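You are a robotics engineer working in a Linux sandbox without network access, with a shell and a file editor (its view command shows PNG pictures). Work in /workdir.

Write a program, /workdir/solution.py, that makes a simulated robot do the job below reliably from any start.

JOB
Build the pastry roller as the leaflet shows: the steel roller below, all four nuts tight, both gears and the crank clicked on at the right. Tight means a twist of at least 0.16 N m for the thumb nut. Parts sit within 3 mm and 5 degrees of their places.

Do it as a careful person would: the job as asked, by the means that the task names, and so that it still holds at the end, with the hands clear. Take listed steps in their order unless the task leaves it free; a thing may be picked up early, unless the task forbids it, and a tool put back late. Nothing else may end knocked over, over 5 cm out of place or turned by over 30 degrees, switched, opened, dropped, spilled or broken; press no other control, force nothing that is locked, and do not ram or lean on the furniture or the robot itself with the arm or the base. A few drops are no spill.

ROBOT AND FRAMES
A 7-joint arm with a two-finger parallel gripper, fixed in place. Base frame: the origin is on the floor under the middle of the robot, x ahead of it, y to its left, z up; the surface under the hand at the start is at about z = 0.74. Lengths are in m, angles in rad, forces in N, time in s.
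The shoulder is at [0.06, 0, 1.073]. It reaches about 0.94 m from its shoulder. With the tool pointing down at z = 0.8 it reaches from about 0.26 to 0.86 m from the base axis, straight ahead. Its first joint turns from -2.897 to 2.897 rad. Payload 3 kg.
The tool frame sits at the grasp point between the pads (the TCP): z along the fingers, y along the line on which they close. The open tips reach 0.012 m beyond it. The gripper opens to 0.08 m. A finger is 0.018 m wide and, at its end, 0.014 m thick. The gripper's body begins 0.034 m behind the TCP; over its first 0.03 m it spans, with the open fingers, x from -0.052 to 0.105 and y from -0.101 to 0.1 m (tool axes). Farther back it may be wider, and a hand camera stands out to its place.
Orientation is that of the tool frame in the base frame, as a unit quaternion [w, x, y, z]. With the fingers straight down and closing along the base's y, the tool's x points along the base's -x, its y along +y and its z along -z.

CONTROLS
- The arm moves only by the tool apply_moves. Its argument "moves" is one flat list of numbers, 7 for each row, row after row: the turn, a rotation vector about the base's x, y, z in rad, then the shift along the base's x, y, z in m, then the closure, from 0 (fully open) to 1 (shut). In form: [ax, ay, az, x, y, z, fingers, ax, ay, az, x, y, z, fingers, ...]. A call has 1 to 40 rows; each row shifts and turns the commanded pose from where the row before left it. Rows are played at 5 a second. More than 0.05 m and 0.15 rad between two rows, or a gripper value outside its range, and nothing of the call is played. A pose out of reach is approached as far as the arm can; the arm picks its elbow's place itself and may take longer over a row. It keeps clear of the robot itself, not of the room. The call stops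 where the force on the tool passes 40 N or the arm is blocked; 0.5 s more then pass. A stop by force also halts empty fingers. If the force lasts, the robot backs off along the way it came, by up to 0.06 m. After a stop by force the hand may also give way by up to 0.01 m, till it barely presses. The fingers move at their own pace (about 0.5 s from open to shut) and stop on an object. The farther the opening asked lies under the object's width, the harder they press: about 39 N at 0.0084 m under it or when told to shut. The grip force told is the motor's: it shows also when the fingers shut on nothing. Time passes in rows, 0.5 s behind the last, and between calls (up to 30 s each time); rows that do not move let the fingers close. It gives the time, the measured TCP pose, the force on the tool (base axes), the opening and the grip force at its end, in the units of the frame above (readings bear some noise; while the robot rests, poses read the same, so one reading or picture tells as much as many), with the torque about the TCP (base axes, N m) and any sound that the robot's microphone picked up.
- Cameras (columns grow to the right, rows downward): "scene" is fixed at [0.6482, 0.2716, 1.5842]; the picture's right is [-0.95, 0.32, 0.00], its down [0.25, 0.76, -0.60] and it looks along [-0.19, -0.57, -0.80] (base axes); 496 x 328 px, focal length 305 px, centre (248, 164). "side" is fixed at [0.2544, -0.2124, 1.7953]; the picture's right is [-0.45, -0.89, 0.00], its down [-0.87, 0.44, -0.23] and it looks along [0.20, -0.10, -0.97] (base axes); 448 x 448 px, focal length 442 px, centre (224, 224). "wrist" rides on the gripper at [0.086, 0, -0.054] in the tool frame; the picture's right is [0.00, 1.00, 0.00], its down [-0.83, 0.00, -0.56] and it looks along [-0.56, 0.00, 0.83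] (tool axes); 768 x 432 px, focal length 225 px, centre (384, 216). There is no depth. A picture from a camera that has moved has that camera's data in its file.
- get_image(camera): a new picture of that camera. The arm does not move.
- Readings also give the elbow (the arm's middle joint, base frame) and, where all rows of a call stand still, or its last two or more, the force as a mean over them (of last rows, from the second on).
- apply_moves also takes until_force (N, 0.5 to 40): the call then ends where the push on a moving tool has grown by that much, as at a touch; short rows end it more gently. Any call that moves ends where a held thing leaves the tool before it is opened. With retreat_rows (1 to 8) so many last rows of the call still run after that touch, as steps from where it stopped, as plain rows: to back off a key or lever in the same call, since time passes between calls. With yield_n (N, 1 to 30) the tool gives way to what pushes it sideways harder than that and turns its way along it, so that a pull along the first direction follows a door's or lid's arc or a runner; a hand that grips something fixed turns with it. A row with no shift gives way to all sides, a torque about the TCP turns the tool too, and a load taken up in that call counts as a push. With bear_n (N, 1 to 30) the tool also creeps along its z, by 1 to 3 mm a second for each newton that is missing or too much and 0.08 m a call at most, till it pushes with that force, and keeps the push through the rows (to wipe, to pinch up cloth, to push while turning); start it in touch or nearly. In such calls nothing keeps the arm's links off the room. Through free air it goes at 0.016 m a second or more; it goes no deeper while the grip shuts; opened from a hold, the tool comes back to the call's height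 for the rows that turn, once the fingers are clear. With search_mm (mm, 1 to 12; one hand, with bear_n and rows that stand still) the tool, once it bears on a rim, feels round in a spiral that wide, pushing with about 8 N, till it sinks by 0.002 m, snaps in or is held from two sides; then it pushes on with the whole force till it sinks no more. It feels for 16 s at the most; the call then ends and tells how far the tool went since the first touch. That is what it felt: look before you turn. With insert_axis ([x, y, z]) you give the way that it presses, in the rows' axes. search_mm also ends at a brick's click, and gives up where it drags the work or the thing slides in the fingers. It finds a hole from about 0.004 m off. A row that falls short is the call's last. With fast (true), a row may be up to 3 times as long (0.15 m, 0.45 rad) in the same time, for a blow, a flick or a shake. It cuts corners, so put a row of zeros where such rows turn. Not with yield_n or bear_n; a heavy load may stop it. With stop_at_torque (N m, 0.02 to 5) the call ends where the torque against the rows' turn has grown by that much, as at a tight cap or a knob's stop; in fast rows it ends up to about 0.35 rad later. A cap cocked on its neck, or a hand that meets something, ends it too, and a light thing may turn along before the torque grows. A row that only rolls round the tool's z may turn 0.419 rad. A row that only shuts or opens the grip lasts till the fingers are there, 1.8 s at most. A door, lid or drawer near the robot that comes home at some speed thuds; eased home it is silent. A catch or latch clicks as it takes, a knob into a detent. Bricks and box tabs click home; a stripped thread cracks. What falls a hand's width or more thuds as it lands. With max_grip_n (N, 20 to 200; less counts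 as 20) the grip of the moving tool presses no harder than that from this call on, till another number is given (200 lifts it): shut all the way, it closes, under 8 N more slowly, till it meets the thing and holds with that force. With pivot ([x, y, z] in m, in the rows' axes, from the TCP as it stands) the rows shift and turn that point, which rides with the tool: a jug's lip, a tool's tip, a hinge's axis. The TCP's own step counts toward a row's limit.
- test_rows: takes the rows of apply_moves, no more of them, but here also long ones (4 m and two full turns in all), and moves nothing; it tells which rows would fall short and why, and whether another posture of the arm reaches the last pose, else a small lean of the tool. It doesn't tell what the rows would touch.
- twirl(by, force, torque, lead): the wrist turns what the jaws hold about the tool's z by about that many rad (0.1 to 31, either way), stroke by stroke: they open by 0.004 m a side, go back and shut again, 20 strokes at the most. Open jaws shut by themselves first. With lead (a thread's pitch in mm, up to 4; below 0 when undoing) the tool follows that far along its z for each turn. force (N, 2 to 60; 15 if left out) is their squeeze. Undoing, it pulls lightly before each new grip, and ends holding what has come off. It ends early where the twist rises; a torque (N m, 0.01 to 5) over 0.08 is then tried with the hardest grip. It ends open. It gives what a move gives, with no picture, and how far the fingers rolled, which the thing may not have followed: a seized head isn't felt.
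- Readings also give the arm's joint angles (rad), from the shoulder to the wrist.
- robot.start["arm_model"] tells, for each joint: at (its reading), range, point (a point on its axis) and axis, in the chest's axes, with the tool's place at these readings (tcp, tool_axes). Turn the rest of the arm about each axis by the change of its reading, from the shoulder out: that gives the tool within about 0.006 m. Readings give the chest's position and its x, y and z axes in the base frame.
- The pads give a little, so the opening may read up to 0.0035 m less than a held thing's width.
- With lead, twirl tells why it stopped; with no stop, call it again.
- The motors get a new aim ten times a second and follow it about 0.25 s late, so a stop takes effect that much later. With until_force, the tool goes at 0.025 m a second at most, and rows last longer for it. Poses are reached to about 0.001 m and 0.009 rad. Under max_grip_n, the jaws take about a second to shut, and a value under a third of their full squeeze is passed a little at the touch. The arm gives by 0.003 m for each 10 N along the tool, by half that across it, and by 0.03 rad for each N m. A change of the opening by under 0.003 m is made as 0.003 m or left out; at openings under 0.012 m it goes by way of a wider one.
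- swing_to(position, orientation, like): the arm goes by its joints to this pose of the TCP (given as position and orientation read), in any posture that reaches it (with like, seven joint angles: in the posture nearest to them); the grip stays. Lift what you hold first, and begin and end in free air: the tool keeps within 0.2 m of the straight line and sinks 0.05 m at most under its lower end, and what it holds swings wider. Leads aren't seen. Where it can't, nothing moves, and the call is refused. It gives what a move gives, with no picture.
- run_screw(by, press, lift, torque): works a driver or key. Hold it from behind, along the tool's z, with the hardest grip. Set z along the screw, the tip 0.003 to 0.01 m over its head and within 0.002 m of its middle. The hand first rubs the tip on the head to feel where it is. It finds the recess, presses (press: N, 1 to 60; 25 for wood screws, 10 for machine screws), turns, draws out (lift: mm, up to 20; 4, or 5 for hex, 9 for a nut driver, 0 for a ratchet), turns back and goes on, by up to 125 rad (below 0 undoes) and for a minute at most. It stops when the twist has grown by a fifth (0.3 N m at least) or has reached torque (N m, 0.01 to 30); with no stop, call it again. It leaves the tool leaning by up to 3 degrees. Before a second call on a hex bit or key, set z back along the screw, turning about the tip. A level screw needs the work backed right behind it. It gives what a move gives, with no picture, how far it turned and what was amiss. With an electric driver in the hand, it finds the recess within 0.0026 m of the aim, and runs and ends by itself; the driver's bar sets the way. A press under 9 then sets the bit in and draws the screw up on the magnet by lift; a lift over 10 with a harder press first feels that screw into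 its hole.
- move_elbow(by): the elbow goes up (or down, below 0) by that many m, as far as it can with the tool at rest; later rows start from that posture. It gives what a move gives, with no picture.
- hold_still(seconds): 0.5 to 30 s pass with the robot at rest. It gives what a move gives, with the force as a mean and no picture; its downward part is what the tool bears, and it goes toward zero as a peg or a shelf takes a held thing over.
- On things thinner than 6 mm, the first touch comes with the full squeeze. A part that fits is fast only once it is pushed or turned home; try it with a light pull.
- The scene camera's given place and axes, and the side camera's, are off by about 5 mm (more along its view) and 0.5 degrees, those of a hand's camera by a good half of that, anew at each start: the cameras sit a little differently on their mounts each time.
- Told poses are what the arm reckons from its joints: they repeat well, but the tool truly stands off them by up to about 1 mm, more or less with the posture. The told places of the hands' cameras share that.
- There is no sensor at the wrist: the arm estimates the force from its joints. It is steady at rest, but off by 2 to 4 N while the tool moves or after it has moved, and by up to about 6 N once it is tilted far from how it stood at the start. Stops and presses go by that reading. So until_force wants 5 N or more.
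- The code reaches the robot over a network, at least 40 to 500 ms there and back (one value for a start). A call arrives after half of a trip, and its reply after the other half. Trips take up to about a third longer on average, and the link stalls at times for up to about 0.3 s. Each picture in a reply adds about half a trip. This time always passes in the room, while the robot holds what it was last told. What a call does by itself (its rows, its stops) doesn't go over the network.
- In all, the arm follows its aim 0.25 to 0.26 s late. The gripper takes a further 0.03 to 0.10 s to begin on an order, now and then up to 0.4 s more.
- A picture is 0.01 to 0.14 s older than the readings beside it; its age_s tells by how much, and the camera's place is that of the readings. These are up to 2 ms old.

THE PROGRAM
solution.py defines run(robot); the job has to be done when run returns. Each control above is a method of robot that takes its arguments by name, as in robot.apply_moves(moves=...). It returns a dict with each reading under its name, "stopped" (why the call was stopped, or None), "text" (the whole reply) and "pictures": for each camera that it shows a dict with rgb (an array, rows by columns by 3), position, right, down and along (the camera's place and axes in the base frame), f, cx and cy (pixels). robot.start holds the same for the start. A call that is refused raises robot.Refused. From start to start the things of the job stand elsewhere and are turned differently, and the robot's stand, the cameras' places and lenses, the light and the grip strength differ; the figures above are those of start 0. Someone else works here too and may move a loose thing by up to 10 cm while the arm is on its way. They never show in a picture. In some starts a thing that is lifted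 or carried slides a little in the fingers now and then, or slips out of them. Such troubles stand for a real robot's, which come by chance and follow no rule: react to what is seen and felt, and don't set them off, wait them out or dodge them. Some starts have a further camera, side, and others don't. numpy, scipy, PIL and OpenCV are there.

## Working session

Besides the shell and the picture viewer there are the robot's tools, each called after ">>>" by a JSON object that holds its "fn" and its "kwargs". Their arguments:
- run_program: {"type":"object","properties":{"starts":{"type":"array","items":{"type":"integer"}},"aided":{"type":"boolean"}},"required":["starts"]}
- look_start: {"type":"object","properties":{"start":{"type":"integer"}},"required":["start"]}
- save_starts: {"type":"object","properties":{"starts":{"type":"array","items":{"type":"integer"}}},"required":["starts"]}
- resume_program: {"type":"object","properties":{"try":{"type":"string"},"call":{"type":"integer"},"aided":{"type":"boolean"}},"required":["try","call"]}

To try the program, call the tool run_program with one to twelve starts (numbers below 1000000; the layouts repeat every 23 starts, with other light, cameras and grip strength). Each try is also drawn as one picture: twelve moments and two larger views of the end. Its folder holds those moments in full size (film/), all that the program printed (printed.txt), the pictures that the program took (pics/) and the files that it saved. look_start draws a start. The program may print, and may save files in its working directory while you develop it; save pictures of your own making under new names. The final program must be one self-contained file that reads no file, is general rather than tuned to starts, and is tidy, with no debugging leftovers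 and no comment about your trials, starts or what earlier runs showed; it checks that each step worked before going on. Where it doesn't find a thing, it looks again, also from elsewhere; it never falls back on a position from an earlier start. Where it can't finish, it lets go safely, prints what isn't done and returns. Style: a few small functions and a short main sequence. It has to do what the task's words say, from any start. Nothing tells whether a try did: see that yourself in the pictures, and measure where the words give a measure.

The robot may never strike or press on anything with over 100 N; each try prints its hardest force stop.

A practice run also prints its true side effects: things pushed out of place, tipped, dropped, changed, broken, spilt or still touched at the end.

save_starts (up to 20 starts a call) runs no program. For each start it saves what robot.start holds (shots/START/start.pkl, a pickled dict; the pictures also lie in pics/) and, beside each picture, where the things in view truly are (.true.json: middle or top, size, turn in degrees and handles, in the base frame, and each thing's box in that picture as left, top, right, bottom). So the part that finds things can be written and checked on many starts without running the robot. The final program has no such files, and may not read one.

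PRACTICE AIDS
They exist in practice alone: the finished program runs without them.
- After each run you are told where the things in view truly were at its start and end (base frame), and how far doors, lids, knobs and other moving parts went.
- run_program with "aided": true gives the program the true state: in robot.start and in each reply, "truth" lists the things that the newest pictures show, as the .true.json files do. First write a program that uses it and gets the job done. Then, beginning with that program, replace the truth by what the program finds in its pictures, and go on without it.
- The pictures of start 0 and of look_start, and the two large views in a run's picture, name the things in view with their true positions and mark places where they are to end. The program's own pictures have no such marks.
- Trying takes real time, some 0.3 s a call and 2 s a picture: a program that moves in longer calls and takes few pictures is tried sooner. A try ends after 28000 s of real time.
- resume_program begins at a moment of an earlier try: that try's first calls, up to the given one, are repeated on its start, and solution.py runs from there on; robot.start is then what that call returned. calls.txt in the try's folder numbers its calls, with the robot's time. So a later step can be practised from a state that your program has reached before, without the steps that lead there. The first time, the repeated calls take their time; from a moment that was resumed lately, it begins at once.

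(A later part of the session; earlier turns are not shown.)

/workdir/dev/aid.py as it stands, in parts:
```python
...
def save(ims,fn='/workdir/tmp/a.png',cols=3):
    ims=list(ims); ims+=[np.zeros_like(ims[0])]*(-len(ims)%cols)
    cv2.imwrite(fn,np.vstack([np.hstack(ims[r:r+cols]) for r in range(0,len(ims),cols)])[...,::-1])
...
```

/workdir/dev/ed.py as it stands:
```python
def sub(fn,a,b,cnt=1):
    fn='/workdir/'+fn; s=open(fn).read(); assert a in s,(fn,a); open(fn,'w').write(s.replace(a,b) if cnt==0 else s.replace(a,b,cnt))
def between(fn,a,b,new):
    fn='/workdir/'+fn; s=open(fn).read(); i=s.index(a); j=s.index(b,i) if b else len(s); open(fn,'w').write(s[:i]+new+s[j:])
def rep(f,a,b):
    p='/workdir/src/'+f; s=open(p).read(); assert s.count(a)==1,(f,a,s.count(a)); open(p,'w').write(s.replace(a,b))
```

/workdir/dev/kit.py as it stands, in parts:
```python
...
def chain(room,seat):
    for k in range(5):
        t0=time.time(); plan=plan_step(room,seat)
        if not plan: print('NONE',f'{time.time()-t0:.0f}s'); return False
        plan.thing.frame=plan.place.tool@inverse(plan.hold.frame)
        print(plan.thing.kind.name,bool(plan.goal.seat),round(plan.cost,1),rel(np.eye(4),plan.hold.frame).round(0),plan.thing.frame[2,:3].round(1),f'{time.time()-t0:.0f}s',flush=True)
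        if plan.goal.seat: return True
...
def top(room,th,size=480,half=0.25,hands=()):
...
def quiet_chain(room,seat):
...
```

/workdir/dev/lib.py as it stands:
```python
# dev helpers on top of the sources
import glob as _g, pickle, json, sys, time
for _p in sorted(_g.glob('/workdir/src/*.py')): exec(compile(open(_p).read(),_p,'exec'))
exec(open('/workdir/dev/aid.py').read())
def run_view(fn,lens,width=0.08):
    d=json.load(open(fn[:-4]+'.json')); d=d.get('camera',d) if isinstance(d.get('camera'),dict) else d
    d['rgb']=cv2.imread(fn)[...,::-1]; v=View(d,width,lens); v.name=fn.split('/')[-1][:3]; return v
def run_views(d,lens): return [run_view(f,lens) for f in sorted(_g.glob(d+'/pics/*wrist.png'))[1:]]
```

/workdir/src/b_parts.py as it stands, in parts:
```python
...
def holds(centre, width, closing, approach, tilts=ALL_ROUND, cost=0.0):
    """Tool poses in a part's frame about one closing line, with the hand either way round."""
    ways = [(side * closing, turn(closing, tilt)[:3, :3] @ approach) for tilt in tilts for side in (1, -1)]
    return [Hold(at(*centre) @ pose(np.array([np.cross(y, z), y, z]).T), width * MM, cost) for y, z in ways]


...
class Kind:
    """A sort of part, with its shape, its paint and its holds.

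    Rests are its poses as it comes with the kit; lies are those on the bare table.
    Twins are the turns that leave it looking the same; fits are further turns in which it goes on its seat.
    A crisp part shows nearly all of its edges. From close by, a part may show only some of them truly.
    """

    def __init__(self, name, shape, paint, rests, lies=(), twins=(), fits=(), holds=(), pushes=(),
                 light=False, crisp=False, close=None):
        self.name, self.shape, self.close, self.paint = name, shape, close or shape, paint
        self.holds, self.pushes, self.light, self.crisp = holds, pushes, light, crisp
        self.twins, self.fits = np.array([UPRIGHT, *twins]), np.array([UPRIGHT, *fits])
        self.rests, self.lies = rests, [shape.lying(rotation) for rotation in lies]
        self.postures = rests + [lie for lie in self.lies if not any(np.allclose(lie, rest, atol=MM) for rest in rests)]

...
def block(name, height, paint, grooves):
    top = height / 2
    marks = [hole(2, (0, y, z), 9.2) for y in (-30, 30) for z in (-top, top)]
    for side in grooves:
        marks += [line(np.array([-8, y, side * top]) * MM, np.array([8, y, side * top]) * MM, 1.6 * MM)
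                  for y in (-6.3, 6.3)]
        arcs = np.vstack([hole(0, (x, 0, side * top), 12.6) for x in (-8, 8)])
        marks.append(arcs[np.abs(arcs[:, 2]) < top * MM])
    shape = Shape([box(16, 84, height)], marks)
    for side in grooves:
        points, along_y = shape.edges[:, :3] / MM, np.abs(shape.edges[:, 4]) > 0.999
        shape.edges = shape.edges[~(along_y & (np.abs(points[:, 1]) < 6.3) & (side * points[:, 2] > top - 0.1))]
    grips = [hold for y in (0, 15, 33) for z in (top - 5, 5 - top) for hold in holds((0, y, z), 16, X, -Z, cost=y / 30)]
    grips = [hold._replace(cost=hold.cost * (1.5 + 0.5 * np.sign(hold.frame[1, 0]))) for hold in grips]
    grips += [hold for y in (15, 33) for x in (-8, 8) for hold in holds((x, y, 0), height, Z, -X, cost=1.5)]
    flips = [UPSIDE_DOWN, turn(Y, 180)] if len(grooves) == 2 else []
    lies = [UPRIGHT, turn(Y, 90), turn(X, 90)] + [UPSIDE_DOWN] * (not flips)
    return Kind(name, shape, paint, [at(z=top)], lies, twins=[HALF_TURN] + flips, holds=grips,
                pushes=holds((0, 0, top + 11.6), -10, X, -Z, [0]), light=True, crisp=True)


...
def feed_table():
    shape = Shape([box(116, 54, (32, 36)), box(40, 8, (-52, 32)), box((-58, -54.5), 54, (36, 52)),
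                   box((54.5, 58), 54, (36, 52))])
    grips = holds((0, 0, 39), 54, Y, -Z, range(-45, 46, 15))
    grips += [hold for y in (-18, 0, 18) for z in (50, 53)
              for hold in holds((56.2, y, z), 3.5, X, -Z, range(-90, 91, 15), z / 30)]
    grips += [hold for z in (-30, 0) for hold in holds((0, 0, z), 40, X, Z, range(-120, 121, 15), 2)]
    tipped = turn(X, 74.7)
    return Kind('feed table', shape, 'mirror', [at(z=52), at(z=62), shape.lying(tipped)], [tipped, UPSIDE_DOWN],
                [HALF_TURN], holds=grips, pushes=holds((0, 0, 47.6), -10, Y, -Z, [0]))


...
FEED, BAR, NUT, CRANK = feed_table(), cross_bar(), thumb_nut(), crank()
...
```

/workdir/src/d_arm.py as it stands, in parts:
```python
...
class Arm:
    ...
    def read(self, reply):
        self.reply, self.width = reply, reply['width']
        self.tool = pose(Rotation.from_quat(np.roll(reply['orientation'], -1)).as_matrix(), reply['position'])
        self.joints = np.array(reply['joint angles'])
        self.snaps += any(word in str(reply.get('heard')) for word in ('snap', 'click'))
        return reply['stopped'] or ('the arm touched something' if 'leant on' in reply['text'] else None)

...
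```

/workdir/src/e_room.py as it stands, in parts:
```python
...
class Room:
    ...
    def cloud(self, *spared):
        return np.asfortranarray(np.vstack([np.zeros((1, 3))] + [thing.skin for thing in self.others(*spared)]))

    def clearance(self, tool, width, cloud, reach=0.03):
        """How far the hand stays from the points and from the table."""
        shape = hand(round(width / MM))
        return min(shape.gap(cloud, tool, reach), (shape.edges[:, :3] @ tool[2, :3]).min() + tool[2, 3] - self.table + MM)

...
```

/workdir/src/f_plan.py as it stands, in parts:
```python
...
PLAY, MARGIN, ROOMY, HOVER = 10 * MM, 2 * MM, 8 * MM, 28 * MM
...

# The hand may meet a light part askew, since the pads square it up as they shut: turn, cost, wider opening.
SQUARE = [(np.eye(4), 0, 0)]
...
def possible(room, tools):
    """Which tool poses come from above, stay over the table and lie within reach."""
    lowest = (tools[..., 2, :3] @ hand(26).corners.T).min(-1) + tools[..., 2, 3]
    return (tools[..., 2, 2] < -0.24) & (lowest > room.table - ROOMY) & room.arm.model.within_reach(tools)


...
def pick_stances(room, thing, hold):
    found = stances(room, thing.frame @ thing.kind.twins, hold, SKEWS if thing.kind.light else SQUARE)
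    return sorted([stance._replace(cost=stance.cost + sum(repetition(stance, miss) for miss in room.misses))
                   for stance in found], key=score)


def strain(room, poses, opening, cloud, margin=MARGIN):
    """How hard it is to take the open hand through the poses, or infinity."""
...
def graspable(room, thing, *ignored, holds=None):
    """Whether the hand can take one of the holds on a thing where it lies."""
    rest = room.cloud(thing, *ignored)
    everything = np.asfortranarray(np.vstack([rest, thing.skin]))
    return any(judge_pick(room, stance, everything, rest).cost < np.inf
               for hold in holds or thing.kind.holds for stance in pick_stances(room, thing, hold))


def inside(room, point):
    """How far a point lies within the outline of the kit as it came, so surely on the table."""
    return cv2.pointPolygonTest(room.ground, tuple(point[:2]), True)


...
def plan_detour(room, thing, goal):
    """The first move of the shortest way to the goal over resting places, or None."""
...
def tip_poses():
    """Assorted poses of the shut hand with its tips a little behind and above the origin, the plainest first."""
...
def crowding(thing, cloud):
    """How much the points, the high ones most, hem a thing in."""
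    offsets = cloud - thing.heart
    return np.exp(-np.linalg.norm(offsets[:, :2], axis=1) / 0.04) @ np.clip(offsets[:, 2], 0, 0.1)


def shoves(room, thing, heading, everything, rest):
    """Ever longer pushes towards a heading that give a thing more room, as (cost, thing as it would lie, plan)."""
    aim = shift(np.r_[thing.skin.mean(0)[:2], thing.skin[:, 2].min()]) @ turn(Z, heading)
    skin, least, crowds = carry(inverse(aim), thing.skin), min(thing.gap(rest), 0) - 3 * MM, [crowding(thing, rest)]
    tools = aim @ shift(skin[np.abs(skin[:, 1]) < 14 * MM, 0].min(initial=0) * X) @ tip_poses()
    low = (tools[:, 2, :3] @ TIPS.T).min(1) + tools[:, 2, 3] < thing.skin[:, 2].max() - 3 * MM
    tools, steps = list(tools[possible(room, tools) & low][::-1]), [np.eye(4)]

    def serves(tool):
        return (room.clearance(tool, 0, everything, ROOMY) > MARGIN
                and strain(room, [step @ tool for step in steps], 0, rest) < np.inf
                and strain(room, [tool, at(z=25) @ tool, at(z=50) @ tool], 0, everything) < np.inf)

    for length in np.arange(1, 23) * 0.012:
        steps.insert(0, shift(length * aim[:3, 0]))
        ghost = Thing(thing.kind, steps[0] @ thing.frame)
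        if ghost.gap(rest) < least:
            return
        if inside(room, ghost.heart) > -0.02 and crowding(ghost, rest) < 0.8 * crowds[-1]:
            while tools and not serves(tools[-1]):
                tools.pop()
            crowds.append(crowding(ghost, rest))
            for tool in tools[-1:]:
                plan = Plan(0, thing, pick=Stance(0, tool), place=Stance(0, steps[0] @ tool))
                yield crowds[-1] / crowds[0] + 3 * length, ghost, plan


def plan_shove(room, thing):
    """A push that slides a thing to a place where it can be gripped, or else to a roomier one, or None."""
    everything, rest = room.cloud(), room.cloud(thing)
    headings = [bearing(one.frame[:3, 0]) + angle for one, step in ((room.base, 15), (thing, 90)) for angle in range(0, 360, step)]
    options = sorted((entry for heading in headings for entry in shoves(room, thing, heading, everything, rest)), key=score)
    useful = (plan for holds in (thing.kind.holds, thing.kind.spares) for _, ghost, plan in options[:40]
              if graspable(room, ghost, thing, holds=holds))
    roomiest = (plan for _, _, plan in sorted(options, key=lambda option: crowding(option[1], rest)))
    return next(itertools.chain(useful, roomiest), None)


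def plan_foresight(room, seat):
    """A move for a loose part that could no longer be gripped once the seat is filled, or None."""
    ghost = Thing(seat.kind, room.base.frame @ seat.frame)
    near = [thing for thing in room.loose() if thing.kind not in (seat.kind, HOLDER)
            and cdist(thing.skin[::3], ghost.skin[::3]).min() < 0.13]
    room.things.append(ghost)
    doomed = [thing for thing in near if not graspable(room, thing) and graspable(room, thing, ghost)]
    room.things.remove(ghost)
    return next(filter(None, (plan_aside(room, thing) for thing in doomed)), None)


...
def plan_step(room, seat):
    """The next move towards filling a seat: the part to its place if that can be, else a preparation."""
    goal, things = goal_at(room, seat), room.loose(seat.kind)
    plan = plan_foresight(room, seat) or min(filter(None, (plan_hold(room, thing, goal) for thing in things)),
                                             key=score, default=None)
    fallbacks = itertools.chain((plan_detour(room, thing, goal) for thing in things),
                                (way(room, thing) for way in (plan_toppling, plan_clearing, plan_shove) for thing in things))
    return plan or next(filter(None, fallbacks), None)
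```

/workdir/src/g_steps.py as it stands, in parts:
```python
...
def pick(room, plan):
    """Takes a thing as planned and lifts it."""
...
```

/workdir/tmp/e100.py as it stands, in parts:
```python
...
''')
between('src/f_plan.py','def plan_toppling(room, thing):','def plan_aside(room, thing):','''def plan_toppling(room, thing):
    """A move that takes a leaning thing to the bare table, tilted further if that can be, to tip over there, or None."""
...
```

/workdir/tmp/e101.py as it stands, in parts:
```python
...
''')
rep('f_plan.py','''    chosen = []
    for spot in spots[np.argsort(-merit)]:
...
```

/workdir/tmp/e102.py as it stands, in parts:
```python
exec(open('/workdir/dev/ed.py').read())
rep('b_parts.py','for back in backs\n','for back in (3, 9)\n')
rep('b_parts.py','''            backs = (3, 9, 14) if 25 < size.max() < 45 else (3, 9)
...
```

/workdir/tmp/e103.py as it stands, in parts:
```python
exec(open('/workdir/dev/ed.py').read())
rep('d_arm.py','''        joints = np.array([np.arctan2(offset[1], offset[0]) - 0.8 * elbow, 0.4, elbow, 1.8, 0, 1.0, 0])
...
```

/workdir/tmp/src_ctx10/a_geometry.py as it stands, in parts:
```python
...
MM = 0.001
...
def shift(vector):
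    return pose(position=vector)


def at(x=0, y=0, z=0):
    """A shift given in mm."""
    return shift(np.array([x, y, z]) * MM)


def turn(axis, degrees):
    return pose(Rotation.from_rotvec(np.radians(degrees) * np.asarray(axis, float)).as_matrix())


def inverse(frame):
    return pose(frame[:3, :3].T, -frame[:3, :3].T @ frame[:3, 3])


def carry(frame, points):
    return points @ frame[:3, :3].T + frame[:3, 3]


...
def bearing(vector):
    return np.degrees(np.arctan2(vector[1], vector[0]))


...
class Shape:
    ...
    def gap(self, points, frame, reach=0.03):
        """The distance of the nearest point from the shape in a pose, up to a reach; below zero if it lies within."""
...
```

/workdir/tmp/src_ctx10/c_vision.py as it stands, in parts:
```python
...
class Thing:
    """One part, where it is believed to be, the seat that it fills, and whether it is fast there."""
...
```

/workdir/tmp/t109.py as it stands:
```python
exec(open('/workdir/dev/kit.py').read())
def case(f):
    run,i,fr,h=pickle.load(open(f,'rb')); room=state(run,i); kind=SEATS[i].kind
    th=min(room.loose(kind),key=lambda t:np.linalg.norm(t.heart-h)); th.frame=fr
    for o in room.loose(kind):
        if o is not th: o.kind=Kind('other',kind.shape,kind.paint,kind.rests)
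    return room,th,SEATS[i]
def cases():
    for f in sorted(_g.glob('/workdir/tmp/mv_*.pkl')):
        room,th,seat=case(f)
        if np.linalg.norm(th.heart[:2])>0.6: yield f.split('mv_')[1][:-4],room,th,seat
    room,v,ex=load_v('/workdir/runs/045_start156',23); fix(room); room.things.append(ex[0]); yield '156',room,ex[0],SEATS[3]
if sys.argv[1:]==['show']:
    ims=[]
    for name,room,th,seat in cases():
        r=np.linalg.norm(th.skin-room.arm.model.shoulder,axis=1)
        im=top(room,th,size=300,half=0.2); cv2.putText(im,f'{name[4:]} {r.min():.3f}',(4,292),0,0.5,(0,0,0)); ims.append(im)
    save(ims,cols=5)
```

```bash
cd /workdir && cat > tmp/e104.py <<'EOF'
exec(open('/workdir/dev/ed.py').read())
rep('b_parts.py','''    A crisp part shows nearly all of its edges. From close by, a part may show only some of them truly.
''','''    A crisp part shows nearly all of its edges. From close by, a part may show only some of them truly.
    The hand may meet a light part askew, in the holds that cost as much as given or more.
''')
rep('b_parts.py','light=False, crisp=False','askew=np.inf, crisp=False')
rep('b_parts.py','self.holds, self.pushes, self.light, self.crisp = holds, pushes, light, crisp','self.holds, self.pushes, self.askew, self.crisp = holds, pushes, askew, crisp')
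rep('b_parts.py','light=True, crisp=True','askew=0, crisp=True')
rep('b_parts.py','''    tipped = turn(X, 74.7)
''','''    grips += [hold for y in (-18, 0, 18) for hold in holds((55, y, 42), 20, Z, -X, range(-90, 91, 15), 6)]
    tipped = turn(X, 74.7)
''')
rep('b_parts.py','holds=grips, pushes=holds((0, 0, 47.6), -10, Y, -Z, [0]))','holds=grips, pushes=holds((0, 0, 47.6), -10, Y, -Z, [0]), askew=6)')
rep('f_plan.py','SKEWS if thing.kind.light else SQUARE','SKEWS if hold.cost >= thing.kind.askew else SQUARE')
rep('f_plan.py','# The hand may meet a light part askew, since the pads square it up as they shut: turn, cost, wider opening.','# Ways to meet a light part askew, which the pads square up as they shut: turn, cost, wider opening.')
EOF
python3 tmp/e104.py && python3 dev/build.py && cat > tmp/t111.py <<'EOF'
exec(open('/workdir/tmp/t109.py').read())
for name,room,th,seat in list(cases())[::-1][int(sys.argv[1])::2]:
    if th.kind is not FEED: continue
    t0=time.time(); print(name,quiet_chain(room,seat),f'{time.time()-t0:.0f}s',flush=True)
EOF
(OMP_NUM_THREADS=1 timeout 550 python3 tmp/t111.py 0 > tmp/o1.txt 2>&1 & OMP_NUM_THREADS=1 timeout 550 python3 tmp/t111.py 1 > tmp/o2.txt 2>&1; wait); cat tmp/o1.txt tmp/o2.txt
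```

```text
156 ['NONE'] 3s
045_start157_3_1 ['wood4', 'feed10', 'feed5'] 7s
045_start152_3_4 ['wood2', 'feed9', 'feed5'] 6s
045_start152_3_1 ['wood2', 'feed9', 'feed5'] 6s
036_start1_3_5 ['wood2', 'feed11', 'feed4'] 8s
036_start1_3_3 ['wood2', 'feed9', 'feed4'] 6s
036_start1_3_1 ['wood2', 'NONE'] 2s
045_start157_3_2 ['wood4', 'feed12', 'feed5'] 8s
045_start157_3_0 ['wood4', 'feed9', 'feed5'] 7s
045_start152_3_3 ['wood2', 'feed13', 'feed5'] 6s
045_start152_3_0 ['wood2', 'feed14', 'feed5'] 8s
036_start1_3_4 ['wood2', 'NONE'] 3s
036_start1_3_2 ['wood2', 'NONE'] 2s
036_start1_3_0 ['wood2', 'feed14', 'feed5'] 6s
```

```bash
cd /workdir && cat > tmp/e105.py <<'EOF'
exec(open('/workdir/dev/ed.py').read())
rep('f_plan.py','''def shoves(room, thing, heading, everything, rest):
    """Ever longer pushes towards a heading that give a thing more room, as (cost, thing as it would lie, plan)."""
    aim = shift(np.r_[thing.skin.mean(0)[:2], thing.skin[:, 2].min()]) @ turn(Z, heading)
''','''def shoves(room, thing, point, heading, everything, rest):
    """Ever longer pushes through a point that give a thing more room, as (cost, thing as it would lie, plan)."""
    aim = shift(np.r_[point[:2], thing.skin[:, 2].min()]) @ turn(Z, heading)
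''')
between('src/f_plan.py','def plan_shove(room, thing):','def plan_foresight','''def plan_shove(room, thing, share=1):
    """A push that slides a thing to a place where it can be gripped, or else to a roomier one, or None.

    It aims at the middle of the share of the thing that lies nearest to the arm.
    """
    everything, rest, skin = room.cloud(), room.cloud(thing), thing.skin
    point = skin[np.argsort(cdist(skin, [room.arm.model.shoulder])[:, 0])[:int(share * len(skin))]].mean(0)
    headings = [bearing(one.frame[:3, 0]) + angle for one, step in ((room.base, 15), (thing, 90)) for angle in range(0, 360, step)]
    options = sorted((entry for heading in headings for entry in shoves(room, thing, point, heading, everything, rest)), key=score)
    useful = (plan for holds in (thing.kind.holds, thing.kind.spares) for _, ghost, plan in options[:40]
              if graspable(room, ghost, thing, holds=holds))
    roomiest = (plan for _, _, plan in sorted(options, key=lambda option: crowding(option[1], rest)))
    return next(itertools.chain(useful, roomiest), None)


''')
rep('f_plan.py','''    fallbacks = itertools.chain((plan_detour(room, thing, goal) for thing in things),
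                                (way(room, thing) for way in (plan_toppling, plan_clearing, plan_shove) for thing in things))
    return plan or next(filter(None, fallbacks), None)
''','''    fallbacks = (functools.partial(plan_detour, goal=goal), plan_toppling, plan_clearing, plan_shove,
                 functools.partial(plan_shove, share=0.12))
    return plan or next(filter(None, (way(room, thing) for way in fallbacks for thing in things)), None)
''')
EOF
python3 tmp/e105.py && python3 dev/build.py && cat > tmp/t112.py <<'EOF'
exec(open('/workdir/tmp/t109.py').read())
ims=[]
for name,room,th,seat in list(cases())[::-1]:
    if th.kind is FEED and name!='156': continue
    t0=time.time(); plan=plan_step(room,seat)
    if plan and not plan.hold: ims.append(top(room,th,size=400,half=0.25,hands=[plan.pick.tool,plan.place.tool])); print(plan.pick.tool[:3].round(2),plan.place.tool[:3,3])
    print(name,quiet_chain(room,seat),f'{time.time()-t0:.0f}s',flush=True)
save(ims,cols=3)
EOF
OMP_NUM_THREADS=1 timeout 550 python3 tmp/t112.py
```

```text
156 ['NONE'] 6s
045_start154_8_0 ['NONE'] 1s
045_start153_0_0 ['NONE'] 2s
038_start79_8_0 ['NONE'] 1s
038_start79_13_1 ['NONE'] 1s
038_start72_8_1 ['NONE'] 12s
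036_start8_1_1 ['NONE'] 32sTraceback (most recent call last):
  File "/workdir/tmp/t112.py", line 8, in <module>
    save(ims,cols=3)
    ~~~~^^^^^^^^^^^^
  File "<string>", line 26, in save
IndexError: list index out of range
```

```bash
cd /workdir && cat > tmp/t113.py <<'EOF'
exec(open('/workdir/tmp/t109.py').read())
name,room,thing,seat=list(cases())[-1]
everything, rest, skin = room.cloud(), room.cloud(thing), thing.skin
print(inside(room,thing.heart),crowding(thing,rest),room.ground.reshape(-1,2).round(2).tolist())
point = skin[np.argsort(cdist(skin, [room.arm.model.shoulder])[:, 0])[:int(0.12 * len(skin))]].mean(0); print(point)
for heading in range(120,260,15):
    aim = shift(np.r_[point[:2], thing.skin[:, 2].min()]) @ turn(Z, heading)
    sk=carry(inverse(aim), thing.skin)
    tools = aim @ shift(sk[np.abs(sk[:, 1]) < 14 * MM, 0].min(initial=0) * X) @ tip_poses()
    tools=tools[possible(room,tools)]
    g=[room.clearance(t,0,everything,ROOMY) for t in tools]
    ok=[t for t,x in zip(tools,g) if x>MARGIN]
    ok2=[t for t in ok if strain(room,[t,at(z=25)@t,at(z=50)@t],0,everything)<np.inf]
    gh=[Thing(FEED,shift(l*aim[:3,0])@thing.frame) for l in (0.024,0.048,0.072)]
    print(heading,len(tools),len(ok),len(ok2),[(round(inside(room,t.heart),3),round(crowding(t,rest),2),round(t.gap(rest),3)) for t in gh])
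EOF
OMP_NUM_THREADS=1 timeout 550 python3 tmp/t113.py | sed 's/np.float64//g'
```

```text
-0.057910258872547964 1.7527427557203283 [[0.6899999976158142, 0.3400000035762787], [0.6399999856948853, 0.4300000071525574], [0.27000001072883606, 0.8399999737739563], [0.23999999463558197, 0.8399999737739563], [0.23000000417232513, 0.8299999833106995], [0.12999999523162842, 0.7599999904632568], [0.10999999940395355, 0.75], [0.09000000357627869, 0.7200000286102295], [0.07999999821186066, 0.7099999785423279], [-0.029999999329447746, 0.5799999833106995], [-0.029999999329447746, 0.5799999833106995], [0.019999999552965164, 0.5299999713897705], [0.10000000149011612, 0.4399999976158142], [0.10000000149011612, 0.4399999976158142], [0.28999999165534973, 0.25], [0.4000000059604645, 0.1599999964237213], [0.4000000059604645, 0.1599999964237213], [0.4099999964237213, 0.1599999964237213], [0.6499999761581421, 0.10000000149011612], [0.6600000262260437, 0.10999999940395355], [0.6600000262260437, 0.10999999940395355], [0.6600000262260437, 0.10999999940395355], [0.6600000262260437, 0.11999999731779099], [0.6600000262260437, 0.11999999731779099], [0.6600000262260437, 0.11999999731779099], [0.6700000166893005, 0.11999999731779099], [0.6700000166893005, 0.12999999523162842], [0.6700000166893005, 0.12999999523162842], [0.6700000166893005, 0.12999999523162842], [0.6700000166893005, 0.12999999523162842], [0.6700000166893005, 0.12999999523162842], [0.6700000166893005, 0.12999999523162842]]
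[0.33 0.78 0.75]
120 5536 1 1 [(-0.063, (1.01), (0.03)), (-0.068, (0.57), (0.03)), (-0.078, (0.32), (0.03))]
135 4481 0 0 [(-0.057, (0.99), (0.03)), (-0.056, (0.55), (0.03)), (-0.062, (0.31), (0.03))]
150 3429 0 0 [(-0.051, (1.0), (0.028)), (-0.044, (0.57), (0.03)), (-0.044, (0.33), (0.03))]
165 2556 0 0 [(-0.045, (1.05), (0.021)), (-0.032, (0.63), (0.022)), (-0.025, (0.37), (0.025))]
180 1892 0 0 [(-0.04, (1.14), (0.015)), (-0.023, (0.73), (0.01)), (-0.007, (0.46), (0.006))]
195 1223 0 0 [(-0.037, (1.27), (0.01)), (-0.015, (0.89), (-0.002)), (0.006, (0.62), (-0.004))]
210 0 0 0 [(-0.034, (1.44), (0.005)), (-0.011, (1.13), (-0.004)), (0.012, (0.88), (-0.004))]
225 0 0 0 [(-0.034, (1.66), (0.006)), (-0.01, (1.49), (-0.004)), (0.014, (1.29), (-0.004))]
240 0 0 0 [(-0.035, (1.92), (0.011)), (-0.012, (1.98), (0.003)), (0.011, (1.93), (-0.003))]
255 0 0 0 [(-0.038, (2.22), (0.015)), (-0.017, (2.62), (0.009)), (0.003, (2.91), (0.008))]
```

```bash
cd /workdir && cat > tmp/e106.py <<'EOF'
exec(open('/workdir/dev/ed.py').read())
old=open('/workdir/tmp/src_ctx10/f_plan.py').read()
between('src/f_plan.py','def shoves(room, thing','def plan_foresight',old[old.index('def shoves(room, thing'):old.index('def plan_foresight')])
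rep('f_plan.py','''    fallbacks = (functools.partial(plan_detour, goal=goal), plan_toppling, plan_clearing, plan_shove,
                 functools.partial(plan_shove, share=0.12))
''','''    fallbacks = (functools.partial(plan_detour, goal=goal), plan_toppling, plan_clearing, plan_shove)
''')
EOF
python3 tmp/e106.py && python3 dev/build.py; sed -n '/#148 plan/,/#261/p' runs/045_start151/log.txt | cut -c1-140; sed -n 152,157p runs/045_start151/calls.log | sed 's/orientation: \[[^]]*\] | //; s/torque: \[[^]]*\] | //; s/chest[^|]*|//g; s/{.position.*}//; s/joint angles: \[[^]]*\]//' | cut -c1-300;  python3 tmp/t53.py 045_start151 11 148 182
```

```text
#148 plan bottom bearing False 3.9 [76. 58. 58. -8. 15. 0.] 
#152 relook 0.21 [ 3.6 -0.  0.1 -0.1 -15.1  3.1] 
#154 grip None -22.0 
#156 TROUBLE the grip on the bottom bearing failed [11]
#170 base 0.82 0.82 [-0.  0. -0.1 -0. ] [-0.  0. -0.1 -0. ] 
#261 spot bottom bearing 0.7 [69. 27. 75.] [-1.  0. -0.2] err 2 [12]
#152 get_image {'camera': 'wrist'} | taken
#153 apply_moves {'moves': '6 rows', 'until_force': 12} | t: 271.4 | position: [0.6627, 0.1891, 0.7564] | force: [-1.4, -0.7, 2.1] | width: 0.032 | finger_force: 0.1 | 
#154 apply_moves {'moves': '7 rows'} | t: 273.8 | position: [0.6623, 0.1888, 0.7561] | force: [-0.7, -0.5, 2.2] | mean force: [-0.64, -0.47, 2.14] | width: 0.0 | finger_force: 32.8 | 
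#155 apply_moves {'moves': '2 rows'} | t: 275.2 | position: [0.6623, 0.1888, 0.7561] | force: [-0.7, -0.5, 2.2] | mean force: [-0.64, -0.47, 2.2] | width: 0.032 | finger_force: 0.0 | 
#156 get_image {'camera': 'wrist'} | taken
#157 apply_moves {'moves': '4 rows'} | t: 277.3 | position: [0.6626, 0.1751, 0.8039] | force: [0.7, 0.5, 1.1] | width: 0.032 | finger_force: 0.1 | 
```

View /workdir/tmp/a.png

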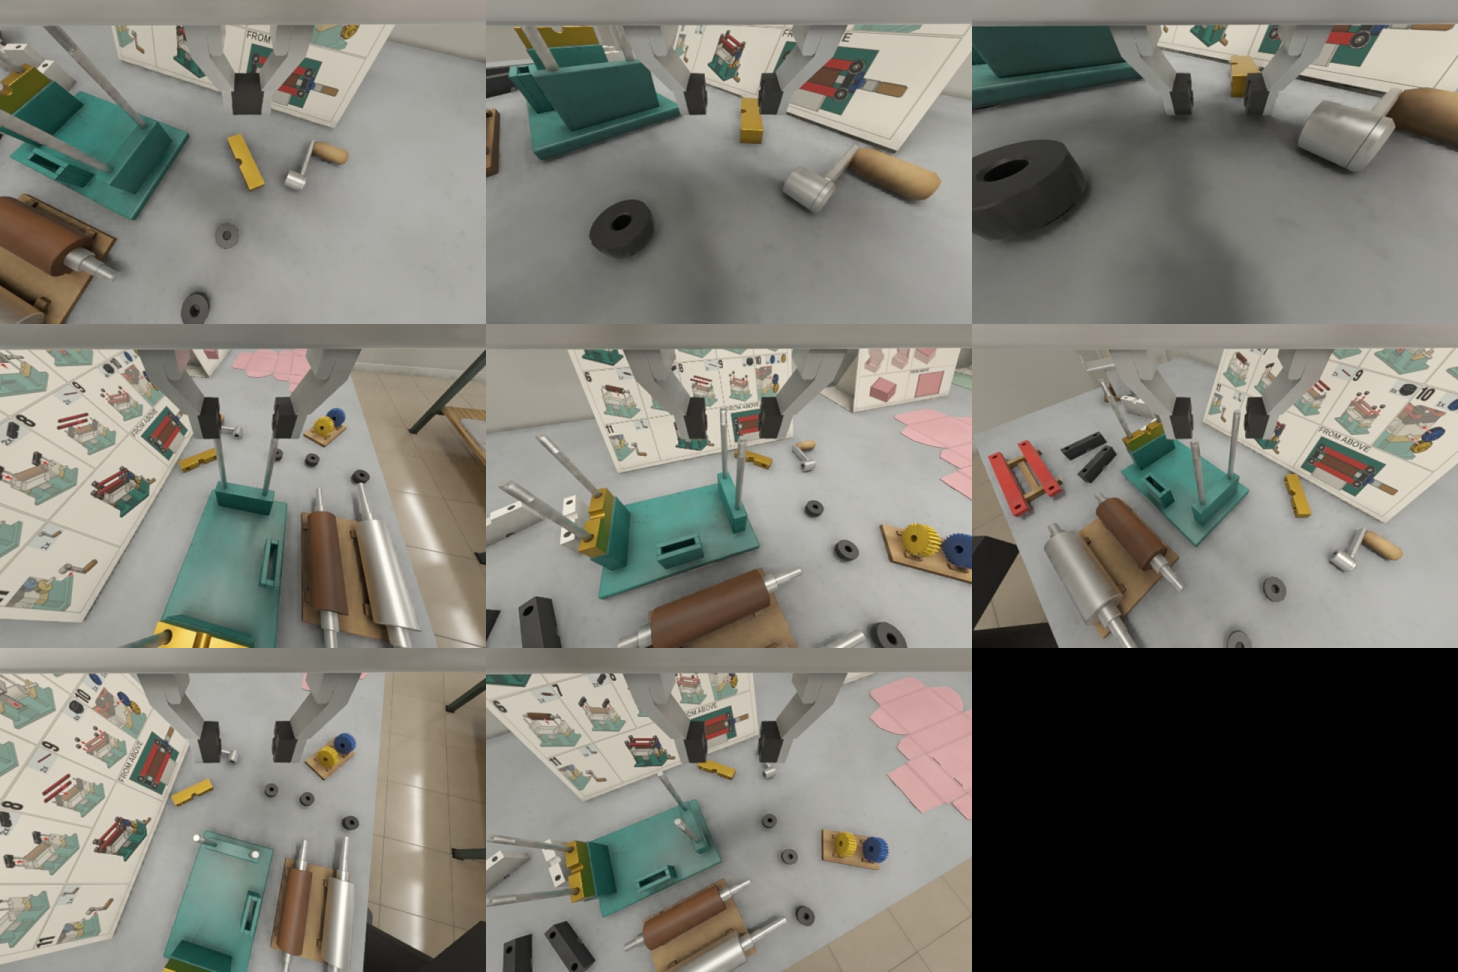

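```bash
cd /workdir && ls && ls dev src && wc -l src/*.py && cat dev/final.py && cat dev/rehearse.py
```

```text
__pycache__
dev
pics
runs
shots
solution.py
src
start0
tmp
dev:
aid.py
build.py
cmp.py
data.py
ed.py
ends.py
final.py
full.py
kit.py
lg.sh
lib.py
look.py
m1.py
m2.py
m3.py
m4.py
meas.py
mk.sh
r_all.py
r_drag.py
r_drop.py
r_res.py
rec.py
rehearse.py
res.sh
sheet.py
t_survey.py
t_survey2.py
top.py
truthroom.py
x1.py
x2.py
x3.py
x4.py
x5.py
x6.py
x7.py
x8.py
x_common.py
x_res.py

src:
a_geometry.py
b_parts.py
c_vision.py
c_vision2.py
d_arm.py
e_room.py
e_search.py
f_plan.py
g_steps.py
h_main.py
  190 src/a_geometry.py
  206 src/b_parts.py
  171 src/c_vision.py
  168 src/c_vision2.py
  146 src/d_arm.py
  157 src/e_room.py
  238 src/e_search.py
  277 src/f_plan.py
  370 src/g_steps.py
   26 src/h_main.py
 1949 total
import glob,re,py_compile
s=''.join(open(p).read() for p in sorted(glob.glob('/workdir/src/*.py')))
s=''.join(l for l in s.splitlines(True) if not re.match(r'\s*note\(',l) and not l.rstrip().endswith('# dev'))
assert 'note(' not in s and 'rel(' not in s
open('/workdir/solution.py','w').write(s); py_compile.compile('/workdir/solution.py',doraise=True); print(len(s.splitlines()),'lines; longest',max(map(len,s.splitlines())))
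exec(open('/workdir/dev/lib.py').read())
class Fake:
    def __init__(s,st): s.start=st
def truth_room(s):
    st=pickle.load(open(f'/workdir/shots/{s}/start.pkl','rb')); room=Room(Fake(st)); T={}
    for f in _g.glob(f'/workdir/shots/{s}/pics/*.true.json'):
        for t in json.load(open(f))['things']: T[(t['name'],tuple(t['centre']))]=t
    return room
def rehearse(room,name):
    out=[]; t0=time.time()
    for seat in SEATS:
        if not room.loose(seat.kind): out.append(f'{seat.kind.name[:5]}:MISSING'); continue
        for k in range(5):
            plan=plan_step(room,seat)
            if not plan: out.append(f'{seat.kind.name[:5]}:NONE'); th=room.loose(seat.kind)[0]; th.frame=goal_at(room,seat).frames[0]; th.seat=seat; room.merge(th); break
            plan.thing.frame=shift(0*Z)@plan.place.tool@inverse(plan.hold.frame)
            if plan.goal.seat:
                plan.thing.seat=seat; room.merge(plan.thing); out.append(f'{plan.cost:.1f}'); break
            out.append(f'[{plan.thing.kind.name[:5]} {plan.cost:.1f}]')
    print(name,' '.join(out),f'{time.time()-t0:.0f}s',flush=True)
def load_room(fn):
    S=pickle.load(open(fn,'rb')); room=Room(Fake(S['start'])); unpack(room,S); return room
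if __name__=='__main__':
    for fn in sys.argv[1:]: rehearse(load_room(fn),fn.split('/')[1][4:])
```

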